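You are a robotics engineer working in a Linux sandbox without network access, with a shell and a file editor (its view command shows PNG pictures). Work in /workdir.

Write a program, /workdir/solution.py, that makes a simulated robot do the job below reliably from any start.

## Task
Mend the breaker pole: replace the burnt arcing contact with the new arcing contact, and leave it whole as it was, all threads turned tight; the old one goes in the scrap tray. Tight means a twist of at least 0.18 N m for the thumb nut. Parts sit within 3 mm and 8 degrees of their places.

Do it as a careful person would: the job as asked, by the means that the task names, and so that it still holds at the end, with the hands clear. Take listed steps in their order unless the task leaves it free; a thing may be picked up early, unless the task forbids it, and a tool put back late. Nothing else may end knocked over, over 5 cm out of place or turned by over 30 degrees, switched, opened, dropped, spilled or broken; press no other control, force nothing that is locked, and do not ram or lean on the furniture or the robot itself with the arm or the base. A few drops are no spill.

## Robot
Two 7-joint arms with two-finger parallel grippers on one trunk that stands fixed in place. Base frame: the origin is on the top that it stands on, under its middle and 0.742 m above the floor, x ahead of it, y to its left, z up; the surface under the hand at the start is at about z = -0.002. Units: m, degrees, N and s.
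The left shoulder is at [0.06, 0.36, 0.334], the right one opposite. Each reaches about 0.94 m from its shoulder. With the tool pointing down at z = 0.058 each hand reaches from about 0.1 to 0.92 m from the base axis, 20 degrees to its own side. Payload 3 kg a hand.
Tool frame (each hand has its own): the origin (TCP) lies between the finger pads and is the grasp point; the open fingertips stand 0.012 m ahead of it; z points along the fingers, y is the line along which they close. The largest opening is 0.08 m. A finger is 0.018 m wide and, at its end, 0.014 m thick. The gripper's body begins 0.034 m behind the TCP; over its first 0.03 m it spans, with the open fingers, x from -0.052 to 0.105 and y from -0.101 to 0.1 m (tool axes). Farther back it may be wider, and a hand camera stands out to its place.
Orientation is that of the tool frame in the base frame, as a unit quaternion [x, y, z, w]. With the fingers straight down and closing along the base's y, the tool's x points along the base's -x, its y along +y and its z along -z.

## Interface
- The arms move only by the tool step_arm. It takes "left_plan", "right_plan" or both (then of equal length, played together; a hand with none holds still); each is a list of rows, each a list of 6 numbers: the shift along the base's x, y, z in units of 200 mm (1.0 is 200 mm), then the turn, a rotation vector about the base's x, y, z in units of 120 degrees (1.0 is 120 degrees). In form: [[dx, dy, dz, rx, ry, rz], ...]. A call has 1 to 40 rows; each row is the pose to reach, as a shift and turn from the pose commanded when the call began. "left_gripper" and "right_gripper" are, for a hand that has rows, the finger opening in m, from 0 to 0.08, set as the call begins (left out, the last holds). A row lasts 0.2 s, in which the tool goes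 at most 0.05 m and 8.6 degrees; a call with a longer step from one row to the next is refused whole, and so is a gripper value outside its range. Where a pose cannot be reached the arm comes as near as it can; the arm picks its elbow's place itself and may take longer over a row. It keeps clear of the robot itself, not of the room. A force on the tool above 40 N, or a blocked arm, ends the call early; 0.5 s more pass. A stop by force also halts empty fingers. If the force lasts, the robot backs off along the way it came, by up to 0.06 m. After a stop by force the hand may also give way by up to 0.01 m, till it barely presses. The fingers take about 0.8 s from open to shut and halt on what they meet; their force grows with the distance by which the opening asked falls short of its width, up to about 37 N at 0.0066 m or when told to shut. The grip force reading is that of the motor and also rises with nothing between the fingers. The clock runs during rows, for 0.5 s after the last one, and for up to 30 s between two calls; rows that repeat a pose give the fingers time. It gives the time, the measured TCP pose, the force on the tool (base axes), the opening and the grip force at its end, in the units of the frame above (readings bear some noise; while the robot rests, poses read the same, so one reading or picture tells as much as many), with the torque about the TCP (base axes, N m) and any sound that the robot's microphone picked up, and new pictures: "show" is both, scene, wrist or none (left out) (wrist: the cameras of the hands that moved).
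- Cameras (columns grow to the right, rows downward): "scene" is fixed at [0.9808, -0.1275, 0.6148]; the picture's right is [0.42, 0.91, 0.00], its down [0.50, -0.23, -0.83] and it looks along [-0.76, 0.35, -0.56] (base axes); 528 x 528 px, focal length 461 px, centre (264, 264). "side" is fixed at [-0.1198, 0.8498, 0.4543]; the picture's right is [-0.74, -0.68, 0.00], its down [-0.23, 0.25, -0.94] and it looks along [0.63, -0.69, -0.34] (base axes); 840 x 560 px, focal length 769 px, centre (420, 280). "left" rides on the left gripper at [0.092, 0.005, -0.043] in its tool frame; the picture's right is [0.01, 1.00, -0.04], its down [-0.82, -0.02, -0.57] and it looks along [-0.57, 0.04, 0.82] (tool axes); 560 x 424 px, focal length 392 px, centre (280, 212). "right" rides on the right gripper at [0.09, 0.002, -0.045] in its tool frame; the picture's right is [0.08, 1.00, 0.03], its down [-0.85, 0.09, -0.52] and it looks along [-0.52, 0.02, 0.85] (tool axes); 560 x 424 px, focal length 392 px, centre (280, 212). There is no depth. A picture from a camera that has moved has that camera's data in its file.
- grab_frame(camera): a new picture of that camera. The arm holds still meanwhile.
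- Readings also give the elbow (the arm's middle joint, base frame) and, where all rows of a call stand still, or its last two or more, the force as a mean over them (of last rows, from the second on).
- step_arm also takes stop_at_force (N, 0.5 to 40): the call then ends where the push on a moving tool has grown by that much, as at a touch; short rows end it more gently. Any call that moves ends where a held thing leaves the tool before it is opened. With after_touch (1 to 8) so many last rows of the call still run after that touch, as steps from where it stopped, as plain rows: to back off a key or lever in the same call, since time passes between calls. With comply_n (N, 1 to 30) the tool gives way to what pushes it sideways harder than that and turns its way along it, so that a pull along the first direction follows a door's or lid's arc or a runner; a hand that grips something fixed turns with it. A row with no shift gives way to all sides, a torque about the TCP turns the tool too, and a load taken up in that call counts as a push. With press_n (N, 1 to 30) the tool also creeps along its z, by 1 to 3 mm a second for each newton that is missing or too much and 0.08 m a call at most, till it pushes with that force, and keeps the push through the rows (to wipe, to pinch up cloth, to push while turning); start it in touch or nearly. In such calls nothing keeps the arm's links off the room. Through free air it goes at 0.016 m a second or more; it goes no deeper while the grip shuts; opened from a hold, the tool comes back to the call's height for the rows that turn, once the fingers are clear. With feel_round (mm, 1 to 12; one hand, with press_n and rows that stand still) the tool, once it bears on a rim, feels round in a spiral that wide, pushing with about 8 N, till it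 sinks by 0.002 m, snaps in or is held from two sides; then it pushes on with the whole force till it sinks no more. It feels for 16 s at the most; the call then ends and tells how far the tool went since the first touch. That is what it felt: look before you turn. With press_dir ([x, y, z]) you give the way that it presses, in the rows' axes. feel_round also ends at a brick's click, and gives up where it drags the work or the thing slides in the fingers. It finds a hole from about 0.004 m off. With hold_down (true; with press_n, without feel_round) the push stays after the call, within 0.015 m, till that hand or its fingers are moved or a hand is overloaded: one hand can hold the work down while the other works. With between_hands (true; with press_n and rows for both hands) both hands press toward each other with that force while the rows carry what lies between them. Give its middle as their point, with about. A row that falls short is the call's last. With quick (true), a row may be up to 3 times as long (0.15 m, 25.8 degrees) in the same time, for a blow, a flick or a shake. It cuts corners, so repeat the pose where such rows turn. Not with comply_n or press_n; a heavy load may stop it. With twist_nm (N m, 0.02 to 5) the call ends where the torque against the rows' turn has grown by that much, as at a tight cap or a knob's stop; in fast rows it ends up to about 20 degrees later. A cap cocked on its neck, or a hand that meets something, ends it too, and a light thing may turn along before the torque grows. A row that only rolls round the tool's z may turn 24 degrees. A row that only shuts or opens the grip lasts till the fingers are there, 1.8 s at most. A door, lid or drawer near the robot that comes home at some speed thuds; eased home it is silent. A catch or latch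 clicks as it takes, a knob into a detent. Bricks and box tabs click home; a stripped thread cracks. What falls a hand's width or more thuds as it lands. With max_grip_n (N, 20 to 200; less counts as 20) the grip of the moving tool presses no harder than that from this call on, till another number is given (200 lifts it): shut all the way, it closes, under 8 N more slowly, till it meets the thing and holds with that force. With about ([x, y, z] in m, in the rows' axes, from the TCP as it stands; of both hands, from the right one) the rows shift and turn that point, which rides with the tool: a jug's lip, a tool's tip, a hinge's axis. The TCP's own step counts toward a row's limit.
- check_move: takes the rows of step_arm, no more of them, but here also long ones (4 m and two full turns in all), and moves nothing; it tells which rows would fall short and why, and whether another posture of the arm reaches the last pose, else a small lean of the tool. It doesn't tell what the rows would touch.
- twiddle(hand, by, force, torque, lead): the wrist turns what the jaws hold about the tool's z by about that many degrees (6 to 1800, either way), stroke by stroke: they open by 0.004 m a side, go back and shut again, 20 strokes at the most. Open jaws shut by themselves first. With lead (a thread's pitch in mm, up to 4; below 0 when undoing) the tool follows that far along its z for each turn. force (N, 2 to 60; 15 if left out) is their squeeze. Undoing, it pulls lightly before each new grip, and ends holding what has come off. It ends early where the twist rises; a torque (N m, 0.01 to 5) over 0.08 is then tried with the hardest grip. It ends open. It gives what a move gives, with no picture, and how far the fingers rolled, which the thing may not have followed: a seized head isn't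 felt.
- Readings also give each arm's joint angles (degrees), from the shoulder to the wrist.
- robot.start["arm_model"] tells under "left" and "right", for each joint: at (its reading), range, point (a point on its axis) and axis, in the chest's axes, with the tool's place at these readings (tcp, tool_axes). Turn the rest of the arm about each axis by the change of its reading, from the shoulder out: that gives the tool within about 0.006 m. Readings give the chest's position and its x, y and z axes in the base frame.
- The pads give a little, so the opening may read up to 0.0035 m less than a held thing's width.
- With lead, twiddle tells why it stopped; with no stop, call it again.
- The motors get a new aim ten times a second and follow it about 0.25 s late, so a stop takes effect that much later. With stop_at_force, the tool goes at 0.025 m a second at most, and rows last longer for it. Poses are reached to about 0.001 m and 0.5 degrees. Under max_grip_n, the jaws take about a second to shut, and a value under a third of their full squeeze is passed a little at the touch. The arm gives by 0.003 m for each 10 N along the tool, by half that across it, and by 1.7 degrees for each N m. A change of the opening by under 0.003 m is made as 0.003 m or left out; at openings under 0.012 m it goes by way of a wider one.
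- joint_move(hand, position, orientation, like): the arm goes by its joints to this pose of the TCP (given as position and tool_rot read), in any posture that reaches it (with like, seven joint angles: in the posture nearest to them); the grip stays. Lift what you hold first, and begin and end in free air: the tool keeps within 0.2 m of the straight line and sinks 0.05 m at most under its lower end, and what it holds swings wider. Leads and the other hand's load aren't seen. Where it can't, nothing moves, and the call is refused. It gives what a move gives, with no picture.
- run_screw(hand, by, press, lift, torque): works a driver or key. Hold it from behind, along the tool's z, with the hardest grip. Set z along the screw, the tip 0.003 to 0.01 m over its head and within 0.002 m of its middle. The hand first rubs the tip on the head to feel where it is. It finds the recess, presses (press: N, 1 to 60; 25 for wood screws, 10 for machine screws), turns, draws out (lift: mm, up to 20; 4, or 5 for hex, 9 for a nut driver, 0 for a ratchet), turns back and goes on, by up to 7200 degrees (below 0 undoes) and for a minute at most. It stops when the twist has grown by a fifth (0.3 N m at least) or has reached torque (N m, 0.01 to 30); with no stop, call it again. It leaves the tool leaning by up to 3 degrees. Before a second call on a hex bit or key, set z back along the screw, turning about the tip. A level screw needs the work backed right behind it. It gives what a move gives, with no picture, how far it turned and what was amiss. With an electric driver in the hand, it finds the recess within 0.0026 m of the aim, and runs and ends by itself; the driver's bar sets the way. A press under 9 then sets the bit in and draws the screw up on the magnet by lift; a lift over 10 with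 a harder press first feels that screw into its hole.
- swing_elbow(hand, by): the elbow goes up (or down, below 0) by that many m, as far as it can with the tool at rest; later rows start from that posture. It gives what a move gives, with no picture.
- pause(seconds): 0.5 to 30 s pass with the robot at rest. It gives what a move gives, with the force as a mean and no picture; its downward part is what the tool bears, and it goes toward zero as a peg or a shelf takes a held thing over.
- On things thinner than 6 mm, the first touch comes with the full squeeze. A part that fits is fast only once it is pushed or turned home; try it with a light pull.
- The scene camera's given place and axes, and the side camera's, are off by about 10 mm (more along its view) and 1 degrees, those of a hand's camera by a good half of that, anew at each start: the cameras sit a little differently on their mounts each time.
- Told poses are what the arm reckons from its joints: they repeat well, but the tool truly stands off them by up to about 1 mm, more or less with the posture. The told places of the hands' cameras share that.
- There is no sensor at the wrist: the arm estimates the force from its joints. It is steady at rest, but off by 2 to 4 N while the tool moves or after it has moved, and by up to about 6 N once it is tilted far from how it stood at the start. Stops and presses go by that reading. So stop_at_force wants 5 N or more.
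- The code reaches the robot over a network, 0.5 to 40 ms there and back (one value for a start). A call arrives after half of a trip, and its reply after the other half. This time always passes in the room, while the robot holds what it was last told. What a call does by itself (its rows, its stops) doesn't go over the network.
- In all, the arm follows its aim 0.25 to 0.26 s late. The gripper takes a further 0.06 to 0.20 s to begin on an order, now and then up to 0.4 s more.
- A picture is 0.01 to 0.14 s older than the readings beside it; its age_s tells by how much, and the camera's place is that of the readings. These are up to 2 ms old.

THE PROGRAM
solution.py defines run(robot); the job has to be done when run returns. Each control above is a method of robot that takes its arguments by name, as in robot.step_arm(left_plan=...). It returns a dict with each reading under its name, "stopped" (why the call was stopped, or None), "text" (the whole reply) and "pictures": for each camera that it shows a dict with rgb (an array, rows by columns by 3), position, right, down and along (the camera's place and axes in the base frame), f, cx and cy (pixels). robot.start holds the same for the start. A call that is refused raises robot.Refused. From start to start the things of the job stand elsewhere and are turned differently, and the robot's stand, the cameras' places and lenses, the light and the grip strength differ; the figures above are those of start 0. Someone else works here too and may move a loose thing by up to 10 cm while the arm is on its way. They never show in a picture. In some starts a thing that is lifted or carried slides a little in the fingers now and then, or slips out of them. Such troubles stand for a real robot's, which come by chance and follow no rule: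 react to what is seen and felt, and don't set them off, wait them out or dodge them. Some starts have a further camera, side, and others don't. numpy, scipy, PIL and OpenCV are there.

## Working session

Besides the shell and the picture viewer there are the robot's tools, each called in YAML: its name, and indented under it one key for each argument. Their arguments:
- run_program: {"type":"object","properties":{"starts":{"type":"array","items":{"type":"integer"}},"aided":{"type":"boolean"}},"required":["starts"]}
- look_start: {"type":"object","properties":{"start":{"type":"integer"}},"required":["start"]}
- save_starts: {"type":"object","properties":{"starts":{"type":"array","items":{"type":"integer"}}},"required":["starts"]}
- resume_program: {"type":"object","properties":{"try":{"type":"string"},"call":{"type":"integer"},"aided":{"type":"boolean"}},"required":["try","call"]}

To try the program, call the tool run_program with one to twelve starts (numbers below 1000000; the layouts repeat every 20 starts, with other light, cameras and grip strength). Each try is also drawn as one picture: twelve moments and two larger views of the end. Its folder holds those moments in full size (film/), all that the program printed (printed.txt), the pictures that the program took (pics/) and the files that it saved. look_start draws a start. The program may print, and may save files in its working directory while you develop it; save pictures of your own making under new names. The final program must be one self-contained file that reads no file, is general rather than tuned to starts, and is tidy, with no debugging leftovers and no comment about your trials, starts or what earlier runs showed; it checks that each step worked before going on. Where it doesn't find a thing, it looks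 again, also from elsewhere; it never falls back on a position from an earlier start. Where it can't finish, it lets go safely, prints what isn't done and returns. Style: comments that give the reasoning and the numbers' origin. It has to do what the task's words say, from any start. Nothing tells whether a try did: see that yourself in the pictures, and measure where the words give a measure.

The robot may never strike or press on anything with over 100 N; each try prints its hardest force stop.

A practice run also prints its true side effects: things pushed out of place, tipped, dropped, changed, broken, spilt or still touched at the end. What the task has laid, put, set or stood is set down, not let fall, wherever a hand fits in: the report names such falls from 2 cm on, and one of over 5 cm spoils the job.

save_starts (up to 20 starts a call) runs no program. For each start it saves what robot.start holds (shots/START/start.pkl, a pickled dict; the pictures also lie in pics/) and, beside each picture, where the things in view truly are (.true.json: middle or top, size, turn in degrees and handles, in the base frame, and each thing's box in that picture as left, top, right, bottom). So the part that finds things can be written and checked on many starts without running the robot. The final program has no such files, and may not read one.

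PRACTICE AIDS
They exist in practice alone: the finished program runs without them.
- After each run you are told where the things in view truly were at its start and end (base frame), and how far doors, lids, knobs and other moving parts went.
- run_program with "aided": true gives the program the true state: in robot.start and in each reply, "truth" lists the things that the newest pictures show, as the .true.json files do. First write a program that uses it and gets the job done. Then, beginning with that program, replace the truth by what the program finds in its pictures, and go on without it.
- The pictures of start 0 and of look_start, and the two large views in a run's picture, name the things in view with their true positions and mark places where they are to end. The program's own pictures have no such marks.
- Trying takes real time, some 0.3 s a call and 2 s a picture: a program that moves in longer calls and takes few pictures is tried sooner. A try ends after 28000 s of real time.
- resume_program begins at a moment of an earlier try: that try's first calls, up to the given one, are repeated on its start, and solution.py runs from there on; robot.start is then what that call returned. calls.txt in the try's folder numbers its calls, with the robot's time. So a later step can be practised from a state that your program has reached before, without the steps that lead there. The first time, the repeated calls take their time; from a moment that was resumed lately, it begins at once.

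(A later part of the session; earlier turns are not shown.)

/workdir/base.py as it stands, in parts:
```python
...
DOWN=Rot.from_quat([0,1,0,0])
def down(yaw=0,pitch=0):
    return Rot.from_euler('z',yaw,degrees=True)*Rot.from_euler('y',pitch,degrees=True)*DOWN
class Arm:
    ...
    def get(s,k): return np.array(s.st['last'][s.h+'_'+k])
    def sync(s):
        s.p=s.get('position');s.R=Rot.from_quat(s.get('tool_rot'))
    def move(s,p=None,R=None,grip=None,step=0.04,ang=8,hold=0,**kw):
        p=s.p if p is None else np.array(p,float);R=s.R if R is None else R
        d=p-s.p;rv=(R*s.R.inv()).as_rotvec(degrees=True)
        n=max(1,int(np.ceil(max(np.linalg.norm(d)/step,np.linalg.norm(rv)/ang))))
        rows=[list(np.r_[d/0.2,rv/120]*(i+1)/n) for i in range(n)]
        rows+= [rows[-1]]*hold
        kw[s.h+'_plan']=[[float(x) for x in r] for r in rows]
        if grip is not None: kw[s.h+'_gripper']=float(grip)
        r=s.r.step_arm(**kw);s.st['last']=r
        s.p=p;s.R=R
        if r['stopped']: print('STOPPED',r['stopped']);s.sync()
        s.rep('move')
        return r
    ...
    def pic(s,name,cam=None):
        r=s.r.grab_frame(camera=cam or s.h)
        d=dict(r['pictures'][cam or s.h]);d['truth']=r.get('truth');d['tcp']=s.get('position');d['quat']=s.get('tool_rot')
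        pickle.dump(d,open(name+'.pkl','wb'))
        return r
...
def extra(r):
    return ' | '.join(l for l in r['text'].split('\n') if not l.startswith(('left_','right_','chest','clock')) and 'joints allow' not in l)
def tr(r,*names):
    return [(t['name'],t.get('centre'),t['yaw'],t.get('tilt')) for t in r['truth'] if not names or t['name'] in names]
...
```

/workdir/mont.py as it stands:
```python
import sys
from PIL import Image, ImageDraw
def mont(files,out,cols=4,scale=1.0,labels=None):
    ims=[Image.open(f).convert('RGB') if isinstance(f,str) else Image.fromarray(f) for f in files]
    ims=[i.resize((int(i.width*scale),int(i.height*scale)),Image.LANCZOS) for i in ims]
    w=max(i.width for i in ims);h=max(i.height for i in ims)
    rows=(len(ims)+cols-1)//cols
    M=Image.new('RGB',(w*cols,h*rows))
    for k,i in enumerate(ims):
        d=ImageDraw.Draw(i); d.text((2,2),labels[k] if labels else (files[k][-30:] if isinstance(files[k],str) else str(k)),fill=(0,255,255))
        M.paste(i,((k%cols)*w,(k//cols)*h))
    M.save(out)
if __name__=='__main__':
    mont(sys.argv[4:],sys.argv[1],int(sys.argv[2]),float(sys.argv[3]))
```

resume_program:
  try: "005_start0"
  call: 401
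  aided: true

```text
start 0: the program ran to its end; ended at 631 s after 83 calls; force stops 0; side effects: none; picture: runs/006_start0/film.png
truly, at the start (base frame, m): arcing contact middle [0.266, 0.347, 0.022], turned 10.0 degrees; arc hood middle [0.341, 0.145, 0.079], turned -88.0 degrees; thumb nut middle [0.339, 0.212, 0.062], turned -88.0 degrees; thumb nut middle [0.344, 0.077, 0.062], turned -88.0 degrees; pole scrap top [0.372, -0.115, 0.002], turned -105.0 degrees; leaflet middle [0.625, 0.045, 0.124], turned -80.0 degrees; scrap tray middle [0.372, -0.115, 0.013], turned -105.0 degrees
truly, at the end (base frame, m): arcing contact middle [0.342, 0.145, 0.057], turned -88.0 degrees; arc hood middle [0.2, 0.13, 0.03], turned -88.0 degrees; contact keeper middle [0.44, -0.001, 0.005], turned -88.0 degrees; thumb nut middle [0.419, 0.36, 0.006], turned -28.0 degrees; thumb nut middle [0.249, 0.0, 0.006], turned -120.0 degrees; burnt arcing contact middle [0.372, -0.115, 0.025], turned -88.0 degrees; pole scrap top [0.372, -0.115, 0.002], turned -105.0 degrees; scrap tray middle [0.372, -0.115, 0.013], turned -105.0 degrees; leaflet middle [0.625, 0.045, 0.124], turned -80.0 degrees
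ow 8 (ri [('arcing contact', [0.342, 0.142, 0.071], -88.0, 0)]
move right t 617.2 cmd [0.3413 0.1417 0.092 ] at [0.3415 0.142  0.0919] eul [ 1.9 -0.1  0.1] F [ 1.8  1.5 -0.8] T [-0.17  0.19 -0.1 ] open 0.016 37.0
STOPPED stopped in row 8 (right hand): the force on the tool changed by as much as was asked; the commanded pose now lies on the row's line, as far along as the tool got
move right t 619.4 cmd [0.3415 0.1421 0.0876] at [0.3415 0.1421 0.0876] eul [ 1.9 -0.1  0.1] F [1.5 1.5 0.4] T [-0.27  0.21  0.04] open 0.016 36.4
INS 0 -3 [0.3415 0.1421 0.0876] [1.5 1.5 0.4] stopped in row 8 (ri [('arcing contact', [0.342, 0.142, 0.071], -88.0, 0)]
move right t 620.1 cmd [0.3413 0.1447 0.092 ] at [0.3414 0.1445 0.0914] eul [ 1.9 -0.2  0.1] F [ 1.7  1.9 -2.4] T [-0.19  0.11  0.09] open 0.016 36.8
STOPPED stopped in row 22 (right hand): the force on the tool changed by as much as was asked; the commanded pose now lies on the row's line, as far along as the tool got
move right t 624.9 cmd [0.3417 0.1446 0.0735] at [0.3417 0.1446 0.0735] eul [ 1.9 -0.2  0.1] F [1.2 0.8 0. ] T [-0.02  0.18  0.07] open 0.016 37.0
INS 0 0 [0.3417 0.1446 0.0735] [1.2 0.8 0. ] stopped in row 22 (r [('arcing contact', [0.342, 0.144, 0.057], -88.0, 0)]
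move right t 625.7 cmd [0.3417 0.1446 0.0715] at [0.3417 0.1447 0.0735] eul [ 1.9 -0.2  0.1] F [ 1.3 -0.8  5. ] T [-0.06  0.17  0.07] open 0.016 36.5
 [('arcing contact', [0.342, 0.145, 0.057], -88.0, 0)]
move right t 626.4 cmd [0.3417 0.1446 0.0695] at [0.3417 0.1449 0.0735] eul [ 1.9 -0.2  0.1] F [ 1.1 -3.4 11.3] T [-0.22  0.24  0.08] open 0.016 36.7
 [('arcing contact', [0.342, 0.145, 0.057], -88.0, 0)]
move right t 627.1 cmd [0.3417 0.1446 0.0675] at [0.3416 0.1451 0.0736] eul [ 1.9 -0.2  0.1] F [-0.2 -5.1 15.6] T [-0.09  0.15  0.06] open 0.016 36.9
 [('arcing contact', [0.342, 0.145, 0.057], -88.0, 0)]
move right t 627.8 cmd [0.3417 0.1446 0.0655] at [0.3416 0.1453 0.0736] eul [ 1.9 -0.2  0.1] F [ 2.2 -4.4 18.3] T [-0.04  0.23  0.07] open 0.016 36.5
 [('arcing contact', [0.342, 0.145, 0.057], -88.0, 0)]
move right t 629.8 cmd [0.3416 0.1453 0.0736] at [0.3414 0.1453 0.0735] eul [ 1.9 -0.1  0.1] F [ 1.9  0.  -0.2] T [0.09 0.08 0.04] open 0.0399 0.1
move right t 630.7 cmd [0.3413 0.1447 0.12  ] at [0.3413 0.1429 0.1119] eul [ 1.9 -0.1  0.1] F [0.5 1.1 1.3] T [-0.18 -0.02 -0.04] open 0.0399 0.1
move right t 631.4 cmd [0.3413 0.1447 0.12  ] at [0.3412 0.1432 0.1116] eul [ 1.9 -0.1  0.1] F [0.5 1.1 1.4] T [-0.18 -0.03 -0.05] open 0.0399 0.0
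```

```bash
cd /workdir; D=$(ls -d runs/* | tail -1); echo $D; sed 's/move right//' $D/printed.txt | cut -c1-170 | head -30;  grep INS $D/printed.txt; tail -3 $D/calls.txt; python3 mont.py v/a.png 3 1.1 $(ls $D/pics/*t.png | grep -v /000 | tail -12)
```

```text
runs/006_start0
 t 511.3 cmd [0.3413 0.1447 0.12  ] at [0.3414 0.1447 0.1191] eul [ 2.1 -0.3 -0.1] F [0.4 0.4 0.2] T [0.01 0.08 0.03] open 0.0597 0.1
 t 514.1 cmd [0.3413 0.1447 0.063 ] at [0.3416 0.1443 0.0626] eul [ 2.1 -0.2 -0.2] F [ 0.   0.1 -1.2] T [-0.1  -0.05  0.07] open 0.0597 0.1
 t 515.6 cmd [0.3413 0.1447 0.063 ] at [0.3416 0.1439 0.0626] eul [ 2.1 -0.2 -0.1] F [-0.3 -0.6 -1.9] T [ 0.11 -0.06  0.09] open 0.0388 36.6
 t 518.5 cmd [0.3413 0.1447 0.12  ] at [0.3417 0.1441 0.1193] eul [ 2.1 -0.2 -0.2] F [ 0.2 -0.4  0.1] T [ 0.06  0.   -0.1 ] open 0.0388 37.2
 []
 t 520.0 cmd [0.44 0.   0.12] at [ 0.4402 -0.0008  0.1193] eul [ 2.1 -0.2 -0.1] F [-0.5  1.7  1. ] T [-0.18  0.06 -0.01] open 0.0388 37.0
 t 521.1 cmd [0.44  0.    0.021] at [0.4406 0.0004 0.0203] eul [ 2.1 -0.3 -0.1] F [ 1.6  0.1 -0.5] T [-0.15  0.21  0.03] open 0.0388 36.8
STOPPED stopped in row 10 (right hand): the force on the tool changed by as much as was asked; the commanded pose now lies on the row's line, as far along as the tool got
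 t 523.7 cmd [ 0.4403 -0.0006  0.013 ] at [ 0.4403 -0.0006  0.013 ] eul [ 2.1 -0.2 -0.1] F [0.9 1.2 0. ] T [-0.11  0.06  0.05] open 0.0388 36.8
 t 525.0 cmd [ 0.4403 -0.0006  0.013 ] at [ 0.4403 -0.0007  0.0129] eul [ 2.1 -0.2 -0.1] F [ 1.   1.2 -0.3] T [-0.12  0.07  0.05] open 0.0597 0.0
 t 526.0 cmd [ 0.4403 -0.0006  0.073 ] at [ 0.44   -0.0007  0.0727] eul [ 2.1 -0.2 -0.1] F [-0.7  0.5 -0.2] T [-0.06 -0.02 -0.15] open 0.0597 0.1
 t 527.3 cmd [0.44 0.   0.2 ] at [ 0.4398 -0.0001  0.2002] eul [ 2.1 -0.3 -0.1] F [-1.1  1.3 -1.7] T [-0.11 -0.1  -0.13] open 0.0597 0.0
 t 530.2 cmd [0.3413 0.1447 0.11  ] at [0.3409 0.145  0.1099] eul [92.3  0.4  0.3] F [-0.7  0.6 -0.1] T [-0.11 -0.07  0.09] open 0.0399 0.0
 t 533.1 cmd [0.3413 0.1447 0.11  ] at [0.3409 0.1448 0.1102] eul [1.9 0.3 0.1] F [-0.9  0.2 -0.4] T [ 0.02 -0.06  0.15] open 0.0399 0.0
 t 535.1 cmd [0.3413 0.1447 0.074 ] at [0.3417 0.1451 0.0741] eul [1.8 0.3 0.1] F [ 0.8 -0.1 -0.4] T [-0.07  0.12  0.04] open 0.0399 0.1
 t 536.6 cmd [0.3413 0.1447 0.074 ] at [0.3417 0.145  0.074 ] eul [1.8 0.3 0.1] F [ 0.9 -0.4 -0.5] T [-0.08  0.13  0.06] open 0.016 36.8
 t 537.5 cmd [0.3413 0.1447 0.076 ] at [0.3415 0.1451 0.0759] eul [1.8 0.3 0.1] F [ 0.9 -0.1 -0.4] T [-0.03 -0.02 -0.04] open 0.016 37.1
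 [('burnt arcing contact', [0.341, 0.145, 0.059], -88.0, 0)]
 t 538.4 cmd [0.3413 0.1447 0.078 ] at [0.3413 0.145  0.0778] eul [1.8 0.3 0.1] F [ 0.1  0.4 -0.1] T [-0.01 -0.15 -0.01] open 0.016 36.9
 [('burnt arcing contact', [0.341, 0.145, 0.061], -88.0, 0)]
 t 539.3 cmd [0.3413 0.1447 0.08  ] at [0.3415 0.1448 0.0795] eul [1.8 0.3 0.1] F [0.1 0.1 0.8] T [-0.03 -0.1   0.  ] open 0.016 37.1
 [('burnt arcing contact', [0.341, 0.145, 0.063], -88.0, 0)]
 t 540.2 cmd [0.3413 0.1447 0.082 ] at [0.3415 0.1446 0.0816] eul [1.8 0.3 0.1] F [ 0.4 -0.9  0.9] T [ 0.08  0.02 -0.07] open 0.016 37.2
 [('burnt arcing contact', [0.341, 0.145, 0.065], -88.0, 0)]
 t 541.2 cmd [0.3413 0.1447 0.084 ] at [0.3416 0.1449 0.0845] eul [1.8 0.3 0.1] F [ 0.8 -1.   0.3] T [-0.04  0.09  0.  ] open 0.016 37.3
 [('burnt arcing contact', [0.341, 0.145, 0.068], -88.0, 0)]
 t 542.1 cmd [0.3413 0.1447 0.086 ] at [0.3415 0.1448 0.0862] eul [1.8 0.3 0.1] F [ 0.5 -1.5  0.5] T [ 0.12 -0.05 -0.07] open 0.016 37.1
 [('burnt arcing contact', [0.341, 0.145, 0.07], -88.0, 0)]
 t 543.0 cmd [0.3413 0.1447 0.088 ] at [0.3416 0.1446 0.0881] eul [1.8 0.3 0.1] F [ 0.  -0.7  1. ] T [ 0.12 -0.03 -0.05] open 0.016 36.9
 [('burnt arcing contact', [0.341, 0.145, 0.072], -88.0, 0)]
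INS 3 0 [0.3442 0.145  0.0874] [-1.1 -0.8  0.3] stopped in row 8 (ri [('arcing contact', [0.344, 0.145, 0.071], -88.0, 0)]
INS 2 0 [0.3435 0.1444 0.0874] [-0.3 -0.3  0.4] stopped in row 8 (ri [('arcing contact', [0.344, 0.144, 0.071], -88.0, 0)]
INS 1 0 [0.3414 0.1451 0.0735] [1.3 1.5 1.1] stopped in row 22 (r [('arcing contact', [0.341, 0.145, 0.057], -88.0, 0)]
INS -1 0 [0.3407 0.1449 0.0734] [ 1.   2.2 -0.4] stopped in row 22 (r [('arcing contact', [0.341, 0.145, 0.057], -88.0, 0)]
INS -2 0 [0.3403 0.1445 0.0737] [1.  0.4 2.4] stopped in row 21 (r [('arcing contact', [0.341, 0.144, 0.057], -88.0, 0)]
INS -3 0 [0.337  0.1451 0.0875] [-0.4  0.1 -0.7] stopped in row 8 (ri [('arcing contact', [0.337, 0.145, 0.071], -88.0, 0)]
INS 0 3 [0.3415 0.1478 0.0875] [ 0.  -0.2  0.8] stopped in row 8 (ri [('arcing contact', [0.342, 0.148, 0.071], -88.0, 0)]
INS 0 2 [0.3414 0.1455 0.0854] [ 0.9 -1.3 -2.1] stopped in row 9 (ri [('arcing contact', [0.342, 0.146, 0.069], -88.0, 0)]
INS 0 1 [0.3416 0.1455 0.0852] [ 1.2 -1.6 -1.2] stopped in row 10 (r [('arcing contact', [0.342, 0.146, 0.069], -88.0, 0)]
INS 0 -1 [0.3408 0.1448 0.0735] [0.1 0.5 1.7] stopped in row 22 (r [('arcing contact', [0.341, 0.145, 0.057], -88.0, 0)]
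INS 0 -2 [0.3414 0.1422 0.0874] [1.8 1.8 1.1] stopped in row 8 (ri [('arcing contact', [0.342, 0.142, 0.071], -88.0, 0)]
INS 0 -3 [0.3415 0.1421 0.0876] [1.5 1.5 0.4] stopped in row 8 (ri [('arcing contact', [0.342, 0.142, 0.071], -88.0, 0)]
INS 0 0 [0.3417 0.1446 0.0735] [1.2 0.8 0. ] stopped in row 22 (r [('arcing contact', [0.342, 0.144, 0.057], -88.0, 0)]
482 630.7 s step_arm
483 630.7 s grab_frame
484 631.4 s step_arm
```

View /workdir/v/a.png

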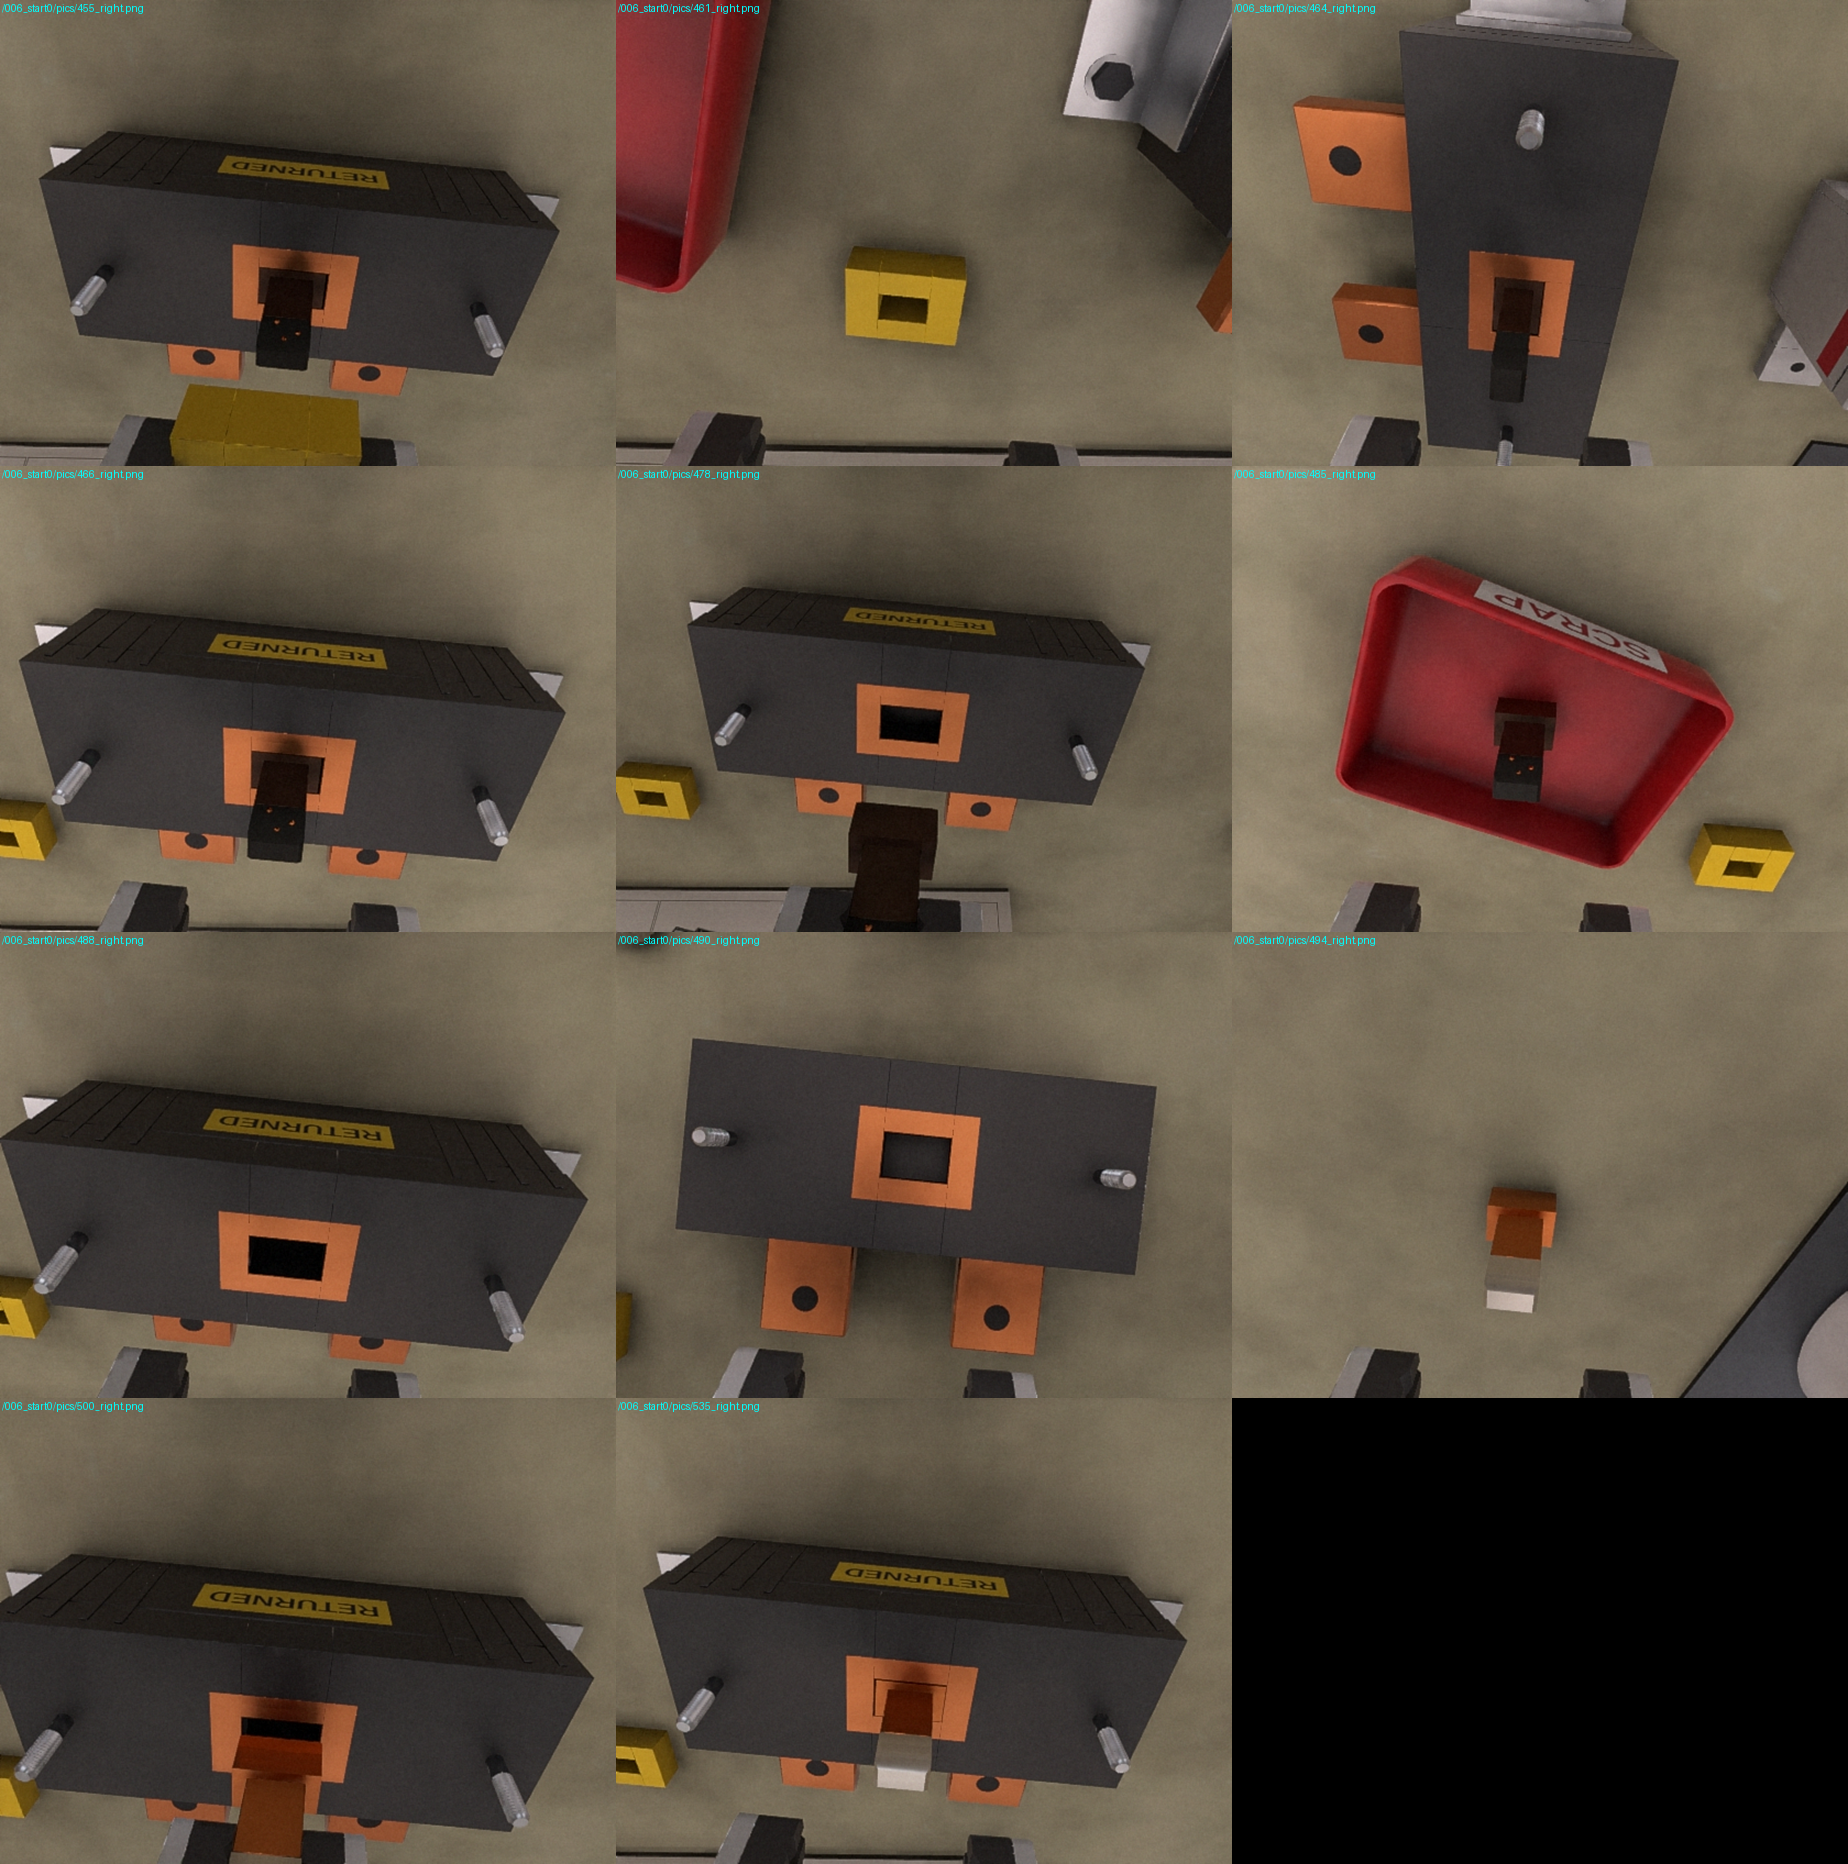

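```bash
cd /workdir; cat base.py - > solution.py <<'E'
def tol(R,c,z0,z1,name,offs):
    for dx,dy,da in offs:
        o=c+[dx/1000,dy/1000,0]
        R.move(o+[0,0,z0],down(YAW+da))
        for i in range(2):
            R.sync();R.move(o+[0,0,z0],down(YAW+da))
        p0=R.get('position')
        r=R.move(o+[0,0,z1],step=0.0015,stop_at_force=8);print('INS',name,dx,dy,da,((p0-c)*1000).round(1)[:2],((R.get('position')-c)*1000).round(1),extra(r)[:12],tr(r,name)[-1][1:])
        if (dx,dy,da)!=(0,0,0): R.move([R.p[0],R.p[1],z0])
YAW=2
def run(robot):
    global YAW
    st={'last':robot.start}
    L=Arm(robot,'left',st);R=Arm(robot,'right',st)
    rep=R.rep;R.rep=lambda t:0
    c=np.array([0.3413,0.1447,0])
    k=np.array([0.4401,-0.0005,0])
    R.move(k+[0,0,0.12],down(2),grip=0.06)
    R.move(k+[0,0,0.0135],stop_at_force=8)
    R.move(grip=0,hold=2)
    R.move(k+[0,0,0.12]);R.move(c+[0,0,0.12]);R.pic('a')
    O=[(2.5,0,0),(1.5,0,0),(-1.5,0,0),(-2.5,0,0),(0,2.5,0),(0,1.5,0),(0,-1.5,0),(0,-2.5,0)]
    tol(R,c,0.100,0.058,'contact keeper',O+[(0,0,4),(0,0,8),(0,0,0)])
    R.move(grip=0.06)
    R.move(c+[0,0,0.14],grip=0.08);R.pic('b')
    h=np.array([0.2004,0.1305,0])
    R.move(h+[0,0,0.14]);R.sync();R.move(h+[0,0,0.046]);R.move(grip=0,hold=2);R.move(h+[0,0,0.15]);R.move(c+[0,0,0.15]);R.move(c+[0,0,0.125]);R.pic('c')
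    tol(R,c,0.122,0.09,'arc hood',O+[(0,0,1),(0,0,2),(0,0,0)])
    R.move(grip=0.08)
    R.move(c+[0,0,0.16]);R.pic('d')
    n=np.array([0.2495,0.0,0]);s=np.array([0.3437,0.0772,0])
    R.move(n+[0,0,0.16],down(92),grip=0.04);R.sync();R.move(n+[0,0,0.014]);R.move(grip=0,hold=2);R.move(n+[0,0,0.1]);R.move(s+[0,0,0.1]);R.pic('e')
    YAW=92
    tol(R,s,0.09,0.07,'thumb nut',O+[(0,0,0)])
    print('CALL',st['last']['clock'])
    z=R.p[2]
    R.move(grip=0.036)
    for i in range(54):
        R.move([s[0],s[1],z],R=down(92+25),ang=17)
        r=R.move(grip=0.0);t0=R.get('wrist_torque')[2]
        z-=0.001*50/360
        r=R.move([s[0],s[1],z-0.001],R=down(92-25),ang=5,twist_nm=0.3)
        print(i,extra(r),tr(r,'thumb nut')[-1][1:],R.get('ft_force'),t0,R.get('wrist_torque'),(Rot.from_quat(R.get('tool_rot'))*DOWN.inv()).as_euler('ZYX',degrees=True).round(1)[0])
        r=R.move([s[0],s[1],z],grip=0.036)
E
```

```text
(no output)
```

resume_program:
  try: "006_start0"
  call: 484
  aided: true

```text
start 0: the program ran to its end; ended at 1166 s after 394 calls; force stops 0; side effects: none; picture: runs/007_start0/film.png
truly, at the start (base frame, m): arcing contact middle [0.266, 0.347, 0.022], turned 10.0 degrees; arc hood middle [0.341, 0.145, 0.079], turned -88.0 degrees; thumb nut middle [0.339, 0.212, 0.062], turned -88.0 degrees; thumb nut middle [0.344, 0.077, 0.062], turned -88.0 degrees; pole scrap top [0.372, -0.115, 0.002], turned -105.0 degrees; leaflet middle [0.625, 0.045, 0.124], turned -80.0 degrees; scrap tray middle [0.372, -0.115, 0.013], turned -105.0 degrees
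truly, at the end (base frame, m): arcing contact middle [0.341, 0.145, 0.057], turned -86.0 degrees; arc hood middle [0.341, 0.146, 0.079], turned -88.0 degrees; contact keeper middle [0.342, 0.145, 0.056], turned -88.0 degrees; thumb nut middle [0.419, 0.36, 0.006], turned -28.0 degrees; thumb nut middle [0.339, 0.105, 0.067], turned 48.0 degrees; burnt arcing contact middle [0.372, -0.115, 0.025], turned -88.0 degrees; pole scrap top [0.372, -0.115, 0.002], turned -105.0 degrees; scrap tray middle [0.372, -0.115, 0.013], turned -105.0 degrees; leaflet middle [0.625, 0.045, 0.124], turned -80.0 degrees
.1  0.9] 0.06 [-0.07  0.06 -0.03] 66.8
25  ([0.339, 0.102, 0.067], 58.0, 90) [-0.9 -0.6  0.7] 0.02 [-0.02 -0.1   0.08] 66.7
26  ([0.339, 0.102, 0.067], 58.0, 90) [-1.8 -0.9  1.3] -0.07 [-0.03 -0.14  0.07] 66.9
27  ([0.339, 0.102, 0.067], 58.0, 90) [-0.5 -0.9  1.6] 0.01 [ 0.06 -0.04 -0.01] 66.9
28  ([0.339, 0.102, 0.067], 58.0, 90) [-0.3  0.4  0.4] -0.07 [-0.14 -0.01  0.05] 66.9
29  ([0.339, 0.102, 0.067], 59.0, 90) [-0.4  1.1  1.9] 0.02 [-0.23 -0.09 -0.03] 66.7
30  ([0.339, 0.102, 0.067], 58.0, 90) [-1.4  0.9  0. ] -0.02 [-0.09 -0.25 -0.03] 66.9
31  ([0.339, 0.102, 0.067], 57.0, 90) [-0.2  0.2  1.7] -0.04 [-0.09 -0.02  0.1 ] 66.7
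32  ([0.339, 0.103, 0.067], 56.0, 90) [-1.3  0.7  1.2] 0.05 [-0.12 -0.09  0.01] 66.9
33  ([0.339, 0.103, 0.067], 57.0, 90) [-0.9 -0.8  0.1] 0.05 [-0.03 -0.14  0.04] 67.0
34  ([0.339, 0.103, 0.067], 56.0, 90) [-1.1 -0.3  1.9] -0.05 [ 0.1  -0.13  0.09] 66.8
35  ([0.339, 0.103, 0.067], 56.0, 90) [0.1 0.8 0.9] 0.14 [-0.13  0.    0.07] 66.7
36  ([0.339, 0.103, 0.067], 56.0, 90) [-0.1 -0.7  0.4] -0.04 [ 0.04 -0.03 -0.08] 66.7
37  ([0.339, 0.103, 0.067], 56.0, 90) [-0.5  0.1 -0.6] 0.0 [-0.12 -0.06 -0.05] 67.0
38  ([0.339, 0.103, 0.067], 56.0, 90) [-0.6 -1.2  0.4] 0.07 [ 0.17 -0.07  0.1 ] 66.9
39  ([0.339, 0.103, 0.067], 56.0, 90) [0.2 1.4 0.8] 0.06 [-0.23 -0.01  0.1 ] 66.7
40  ([0.339, 0.103, 0.067], 56.0, 90) [-0.5  0.9  1.3] -0.05 [-0.14  0.05 -0.05] 66.6
41  ([0.339, 0.103, 0.067], 53.0, 90) [-1.   1.7 -0.5] -0.06 [-0.18 -0.12 -0.06] 66.9
42  ([0.339, 0.104, 0.067], 52.0, 90) [ 0.4 -0.9  1.9] -0.03 [ 0.    0.   -0.02] 66.5
43  ([0.339, 0.104, 0.067], 52.0, 90) [-0.2 -0.7  0.6] 0.03 [ 0.07 -0.07  0.  ] 66.7
44  ([0.339, 0.104, 0.067], 52.0, 90) [0.1 0.8 1.9] 0.03 [-0.15  0.01 -0.04] 66.6
45  ([0.339, 0.104, 0.067], 50.0, 90) [-1.7 -0.6  0. ] -0.1 [ 0.04 -0.16  0.07] 66.7
46  ([0.339, 0.104, 0.067], 50.0, 90) [-0.1  0.1  1.2] 0.0 [ 0.05 -0.02 -0.03] 66.9
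47  ([0.339, 0.104, 0.067], 50.0, 90) [ 0.2 -0.8  2.3] 0.0 [ 0.11 -0.04 -0.07] 66.7
48  ([0.339, 0.104, 0.067], 50.0, 90) [-1.2 -0.4  0.7] 0.02 [-0.03 -0.22  0.03] 66.7
49  ([0.339, 0.105, 0.067], 48.0, 90) [-0.4 -0.1  0.4] 0.08 [ 0.06 -0.14 -0.05] 66.7
50  ([0.339, 0.105, 0.067], 48.0, 90) [-1.   1.4  0.3] 0.02 [-0.19 -0.12  0.02] 66.7
51  ([0.339, 0.105, 0.067], 47.0, 90) [-0.2  0.4  2. ] 0.0 [-0.16  0.03 -0.03] 67.2
52  ([0.339, 0.105, 0.067], 48.0, 90) [-1.4 -2.8 -0.7] -0.02 [ 0.24 -0.16  0.02] 67.2
53  ([0.339, 0.105, 0.067], 48.0, 90) [-0.7  1.5  0.3] 0.0 [-0.11 -0.07  0.01] 66.7
```

```bash
cd /workdir; D=$(ls -d runs/* | tail -1); echo $D; grep -v STOPPED $D/printed.txt | cut -c1-200 | head -45
```

```text
runs/007_start0
INS contact keeper 2.5 0 0 [2.5 0.5] [ 2.5  0.5 97. ] stopped in r ([0.344, 0.145, 0.088], -88.0, 0)
INS contact keeper 1.5 0 0 [1.1 0.2] [ 0.2  0.3 64.8] stopped in r ([0.342, 0.145, 0.056], -88.0, 1)
INS contact keeper -1.5 0 0 [-1.6  0.6] [-0.7  0.5 64.6] stopped in r ([0.341, 0.145, 0.056], -88.0, 0)
INS contact keeper -2.5 0 0 [-2.5 -0.4] [-1.5 -0.1 66.8] stopped in r ([0.34, 0.144, 0.058], -88.0, 0)
INS contact keeper 0 2.5 0 [0.4 2.5] [ 0.4  2.8 97.2] stopped in r ([0.342, 0.147, 0.088], -88.0, 0)
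INS contact keeper 0 1.5 0 [0.3 1.8] [-0.4  0.7 64.8] stopped in r ([0.341, 0.145, 0.056], -88.0, 0)
INS contact keeper 0 -1.5 0 [ 0. -2.] [-0.5 -1.2 97.1] stopped in r ([0.341, 0.143, 0.088], -88.0, 0)
INS contact keeper 0 -2.5 0 [ 0.  -2.6] [-0.3 -2.2 97.3] stopped in r ([0.341, 0.142, 0.088], -88.0, 1)
INS contact keeper 0 0 4 [0.3 0.3] [-0.1  0.7 64.7] stopped in r ([0.342, 0.145, 0.056], -84.0, 0)
INS contact keeper 0 0 8 [0.1 0.2] [-0.1  0.6 95.7] stopped in r ([0.341, 0.145, 0.087], -80.0, 0)
INS contact keeper 0 0 0 [0.2 0.6] [ 0.1  0.5 64.7] stopped in r ([0.342, 0.145, 0.056], -88.0, 0)
INS arc hood 2.5 0 0 [ 1.7 -0.7] [  1.7  -0.2 117.9] stopped in r ([0.343, 0.145, 0.101], -88.0, 0)
INS arc hood 1.5 0 0 [ 1.8 -0.4] [ 1.1  0.6 95.9] stopped in r ([0.342, 0.145, 0.079], -88.0, 0)
INS arc hood -1.5 0 0 [-2.6  0.2] [ -2.    0.5 117.8] stopped in r ([0.339, 0.145, 0.101], -88.0, 1)
INS arc hood -2.5 0 0 [-3.  -0.5] [ -2.7   0.2 117.8] stopped in r ([0.338, 0.145, 0.101], -88.0, 1)
INS arc hood 0 2.5 0 [-0.7  3. ] [  0.1   3.3 117.6] stopped in r ([0.341, 0.148, 0.101], -88.0, 1)
INS arc hood 0 1.5 0 [-0.3  1.6] [ 0.   1.2 95.7] stopped in r ([0.341, 0.146, 0.079], -88.0, 0)
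INS arc hood 0 -1.5 0 [-0.7 -0.9] [-0.5 -0.7 96. ] stopped in r ([0.34, 0.144, 0.079], -88.0, 0)
INS arc hood 0 -2.5 0 [-0.5 -2.3] [ -0.2  -2.3 117.7] stopped in r ([0.341, 0.142, 0.101], -88.0, 0)
INS arc hood 0 0 1 [0.2 0.3] [  0.1   0.8 117.1] stopped in r ([0.341, 0.146, 0.101], -87.0, 1)
INS arc hood 0 0 2 [ 0.  -0.4] [ -0.4   0.8 117.6] stopped in r ([0.34, 0.145, 0.101], -86.0, 0)
INS arc hood 0 0 0 [-0.3  0. ] [-0.1 -0.1 95.7] stopped in r ([0.341, 0.145, 0.079], -88.0, 0)
INS thumb nut 2.5 0 0 [2.7 0.2] [ 2.6 -0.2 85.3] stopped in r ([0.347, 0.078, 0.077], -120.0, 0)
INS thumb nut 1.5 0 0 [1.2 0.2] [ 1.6 -0.5 85.2] stopped in r ([0.345, 0.077, 0.077], -120.0, 0)
INS thumb nut -1.5 0 0 [-1.   0.6] [-0.2  0.  76.6] stopped in r ([0.344, 0.077, 0.068], -120.0, 0)
INS thumb nut -2.5 0 0 [-2.1  0.1] [-2.5  0.7 87.7] stopped in r ([0.341, 0.079, 0.077], -120.0, 0)
INS thumb nut 0 2.5 0 [0.3 2.5] [ 0.5  3.1 87.6] stopped in r ([0.344, 0.081, 0.077], -120.0, 0)
INS thumb nut 0 1.5 0 [-0.2  0.7] [ 0.   0.6 86.9] stopped in r ([0.344, 0.079, 0.077], -120.0, 1)
INS thumb nut 0 -1.5 0 [-0.6 -1.3] [-0.2 -0.9 79.1] stopped in r ([0.344, 0.077, 0.068], -121.0, 0)
INS thumb nut 0 -2.5 0 [-0.2 -3. ] [-0.2 -1.6 81.3] stopped in r ([0.344, 0.077, 0.068], -123.0, 0)
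INS thumb nut 0 0 0 [0.3 0.1] [ 0.4  0.3 89.7] stopped in r ([0.344, 0.079, 0.077], -123.0, 3)
CALL 838.6
0  ([0.342, 0.097, 0.067], 131.0, 90) [0.9 0.5 1.9] 0.0 [0.05 0.01 0.04] 66.7
1  ([0.342, 0.097, 0.067], 131.0, 90) [0.8 0.2 0.9] 0.12 [-0.07  0.1   0.03] 66.6
2  ([0.342, 0.097, 0.067], 131.0, 90) [ 0.1 -0.6  0.7] 0.1 [ 0.   -0.04  0.07] 67.0
3  ([0.342, 0.097, 0.067], 131.0, 90) [-0.3  1.2  0.7] 0.04 [-0.08 -0.02  0.12] 66.6
4  ([0.342, 0.097, 0.067], 131.0, 90) [ 1.5 -0.1  2.8] -0.03 [0.1  0.14 0.04] 67.0
5  ([0.342, 0.097, 0.067], 131.0, 90) [-0.7 -0.3  1.2] 0.01 [-0.02 -0.04  0.04] 67.0
6  ([0.342, 0.097, 0.067], 131.0, 90) [ 0.6 -1.3  0.2] -0.01 [0.1  0.   0.02] 66.7
7  ([0.342, 0.097, 0.067], 131.0, 90) [-0.8  0.9  0.9] -0.05 [-0.17 -0.13  0.03] 66.7
8  ([0.342, 0.097, 0.067], 128.0, 90) [0.7 1.3 1.1] 0.07 [-0.14 -0.02  0.05] 66.7
9  ([0.342, 0.097, 0.067], 128.0, 90) [-1.1  0.1 -0.5] -0.01 [-0.01 -0.18 -0.01] 66.7
10  ([0.342, 0.097, 0.067], 124.0, 90) [-1.5 -0.1 -0.1] -0.04 [-0.03 -0.12 -0.09] 66.9
11  ([0.342, 0.097, 0.067], 124.0, 90) [-1.   0.   1.6] -0.05 [-0.14 -0.12 -0.02] 66.7
12  ([0.342, 0.097, 0.067], 123.0, 90) [-0.4  0.2  0.9] 0.04 [-0.13 -0.09 -0.01] 66.9
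```

```bash
cd /workdir; cat base.py - > solution.py <<'E'
def yw(R): return (Rot.from_quat(R.get('tool_rot'))*DOWN.inv()).as_euler('ZYX',degrees=True).round(2)
def run(robot):
    st={'last':robot.start}
    L=Arm(robot,'left',st);R=Arm(robot,'right',st)
    rep=R.rep;R.rep=lambda t:0
    c=np.array([0.3413,0.1447,0])
    k=np.array([0.4401,-0.0005,0])
    rng=np.random.default_rng(0)
    T=c+[0,0,0.13]
    for mode in range(3):
      for i in range(4):
        R.move(T+rng.normal(size=3)*0.01);R.move(T)
        out=[]
        for j in range(5):
            e=R.get('position')-T;out.append(list((e*1000).round(1)[:2].astype(float)))
            if mode==0: R.move(hold=4)
            elif mode==1: R.move(R.p-e)
            else: R.move(R.p-0.5*e)
        print('servo',mode,np.array(out).ravel())
    R.sync()
    R.move(k+[0,0,0.12],down(2),grip=0.06)
    R.move(k+[0,0,0.0135],stop_at_force=8)
    R.move(grip=0,hold=2)
    R.move(k+[0,0,0.12]);R.move(c+[0,0,0.12]);R.move(c+[0,0,0.1])
    R.move(c+[0,0,0.058],step=0.0015,stop_at_force=8)
    for d in [-1]*10+[1]*18+[-1]*18+[1]*8:
        r=R.move(R.p+[0,0,d/1000]);print('K',round(R.p[2],4),R.get('position')[2],R.get('ft_force')[2],extra(r),tr(r,'contact keeper')[0][1][2],tr(r,'arcing contact')[0][1][2])
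    R.move(grip=0.06)
    R.move(c+[0,0,0.14],grip=0.08)
    h=np.array([0.2004,0.1305,0])
    R.move(h+[0,0,0.14]);R.sync();R.move(h+[0,0,0.046]);R.move(grip=0,hold=2);R.move(h+[0,0,0.15]);R.move(c+[0,0,0.15]);R.move(c+[0,0,0.125])
    R.move(c+[0,0,0.09],step=0.0015,stop_at_force=8)
    R.move(grip=0.08)
    R.move(c+[0,0,0.16])
    n=np.array([0.2495,0.0,0]);s=np.array([0.3437,0.0772,0])
    R.move(n+[0,0,0.16],down(92),grip=0.04);R.sync();R.move(n+[0,0,0.014]);R.move(grip=0,hold=2);R.move(n+[0,0,0.1]);R.move(s+[0,0,0.1]);R.move(s+[0,0,0.09]);R.pic('e')
    R.move(s+[0,0,0.07],step=0.0015,stop_at_force=8)
    z=R.p[2];print(z)
    if z>0.08: return
    R.move(grip=0.036)
    for i in range(52):
        R.move([s[0],s[1],z],R=down(92+25),ang=17)
        r=R.move(grip=0.0);t0=R.get('wrist_torque')[2]
        z-=0.001*50/360*(i<44)
        r=R.move([s[0],s[1],z-0.001],R=down(92-25),ang=5,twist_nm=0.3)
        if i<4 or i>39 or r['stopped']: print(i,r['clock'],extra(r)[:90],tr(r,'thumb nut')[-1][1:],R.get('ft_force'),t0,R.get('wrist_torque'),yw(R)[0])
        r=R.move([s[0],s[1],z],grip=0.036)
E
sed -i "s/if r\['stopped'\]: print('STOPPED',r\['stopped'\]);s.sync()/if r['stopped']: s.sync()/" solution.py
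```

```text
(no output)
```

resume_program:
  try: "006_start0"
  call: 484
  aided: true

```text
start 0: the program ran to its end; ended at 1092 s after 373 calls; force stops 0; side effects: none; picture: runs/008_start0/film.png
truly, at the start (base frame, m): arcing contact middle [0.266, 0.347, 0.022], turned 10.0 degrees; arc hood middle [0.341, 0.145, 0.079], turned -88.0 degrees; thumb nut middle [0.339, 0.212, 0.062], turned -88.0 degrees; thumb nut middle [0.344, 0.077, 0.062], turned -88.0 degrees; pole scrap top [0.372, -0.115, 0.002], turned -105.0 degrees; leaflet middle [0.625, 0.045, 0.124], turned -80.0 degrees; scrap tray middle [0.372, -0.115, 0.013], turned -105.0 degrees
truly, at the end (base frame, m): arcing contact middle [0.341, 0.146, 0.057], turned -88.0 degrees; arc hood middle [0.341, 0.145, 0.079], turned -88.0 degrees; contact keeper middle [0.341, 0.145, 0.055], turned -88.0 degrees; thumb nut middle [0.419, 0.36, 0.006], turned -28.0 degrees; thumb nut middle [0.344, 0.077, 0.062], turned -170.0 degrees; burnt arcing contact middle [0.372, -0.115, 0.025], turned -88.0 degrees; pole scrap top [0.372, -0.115, 0.002], turned -105.0 degrees; scrap tray middle [0.372, -0.115, 0.013], turned -105.0 degrees; leaflet middle [0.625, 0.045, 0.124], turned -80.0 degrees
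62 24.6  0.054 0.057
K 0.0544 0.062 22.2  0.054 0.057
K 0.0554 0.062 20.2  0.054 0.057
K 0.0564 0.062 17.8  0.055 0.057
K 0.0574 0.062 15.2  0.055 0.057
K 0.0584 0.062 12.9  0.055 0.057
K 0.0594 0.062 10.4  0.055 0.057
K 0.0604 0.062 8.0  0.055 0.057
K 0.0614 0.062 5.5  0.055 0.057
0.0768
0 796.0  ([0.344, 0.077, 0.068], -170.0, 0) [-3.6 -3.5  1.4] 0.07 [ 0.12 -0.04  0.04] 67.0
1 802.3  ([0.344, 0.077, 0.068], 140.0, 0) [-3.5 -3.6  4.2] 0.01 [-0.08 -0.05  0.1 ] 67.16
2 808.2  ([0.344, 0.077, 0.068], 89.0, 0) [-3.4 -4.6  4.4] 0.04 [-0.01 -0.11  0.07] 67.32
3 814.4  ([0.344, 0.077, 0.068], 39.0, 0) [-4.7 -4.6  4.2] 0.01 [-0.15 -0.09  0.11] 67.0
40 1041.2  ([0.344, 0.077, 0.063], -21.0, 0) [-3.8 -2.9  3.4] 0.06 [ 0.02 -0.09  0.11] 67.16
41 1047.1  ([0.344, 0.077, 0.063], -71.0, 0) [-4.4 -3.6  3.5] 0.05 [-0.02  0.07 -0.02] 67.16
42 1052.9  ([0.344, 0.077, 0.062], -122.0, 0) [-5.9 -1.5  3.9] 0.02 [-0.26 -0.22  0.1 ] 67.16
43 1059.1  ([0.344, 0.077, 0.062], -158.0, 0) [-2.7  0.8  3.5] 0.07 [-0.16 -0.05  0.2 ] 67.57
44 1063.5 stopped in row 3 (right hand): the torque grew by the amount asked; the commanded pose is  ([0.344, 0.077, 0.062], -163.0, 0) [-3.  -1.2  1.2] 0.03 [ 0.09 -0.29  0.1 ] 113.57
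45 1067.3 stopped in row 3 (right hand): the torque grew by the amount asked; the commanded pose is  ([0.344, 0.077, 0.062], -168.0, 0) [-0.9 -0.2  2.3] 0.11 [-0.01  0.   -0.09] 113.0
46 1070.6 stopped in row 2 (right hand): the torque grew by the amount asked; the commanded pose is  ([0.344, 0.077, 0.062], -169.0, 0) [-0.5  0.6  1.7] -0.31 [ 0.06 -0.04 -0.31] 115.89
47 1074.1 stopped in row 2 (right hand): the torque grew by the amount asked; the commanded pose is  ([0.344, 0.077, 0.062], -169.0, 0) [0.7 0.1 1. ] 0.19 [-0.01 -0.15 -0.15] 115.32
48 1078.0 stopped in row 2 (right hand): the torque grew by the amount asked; the commanded pose is  ([0.344, 0.077, 0.062], -169.0, 0) [0.4 0.4 1.7] -0.08 [-0.06 -0.22 -0.13] 115.58
49 1083.3 stopped in row 9 (right hand): the torque grew by the amount asked; the commanded pose is  ([0.344, 0.077, 0.062], -170.0, 0) [ 1.2 -0.2  1.6] -0.01 [ 0.02  0.07 -0.06] 79.7
50 1087.1 stopped in row 2 (right hand): the torque grew by the amount asked; the commanded pose is  ([0.344, 0.077, 0.062], -170.0, 0) [-1.4  0.9  1.5] -0.03 [-0.01 -0.31 -0.17] 115.42
51 1090.8 stopped in row 3 (right hand): the torque grew by the amount asked; the commanded pose is  ([0.344, 0.077, 0.062], -170.0, 0) [ 0.4 -0.7  1.7] 0.09 [-0.07  0.15 -0.13] 113.67
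```

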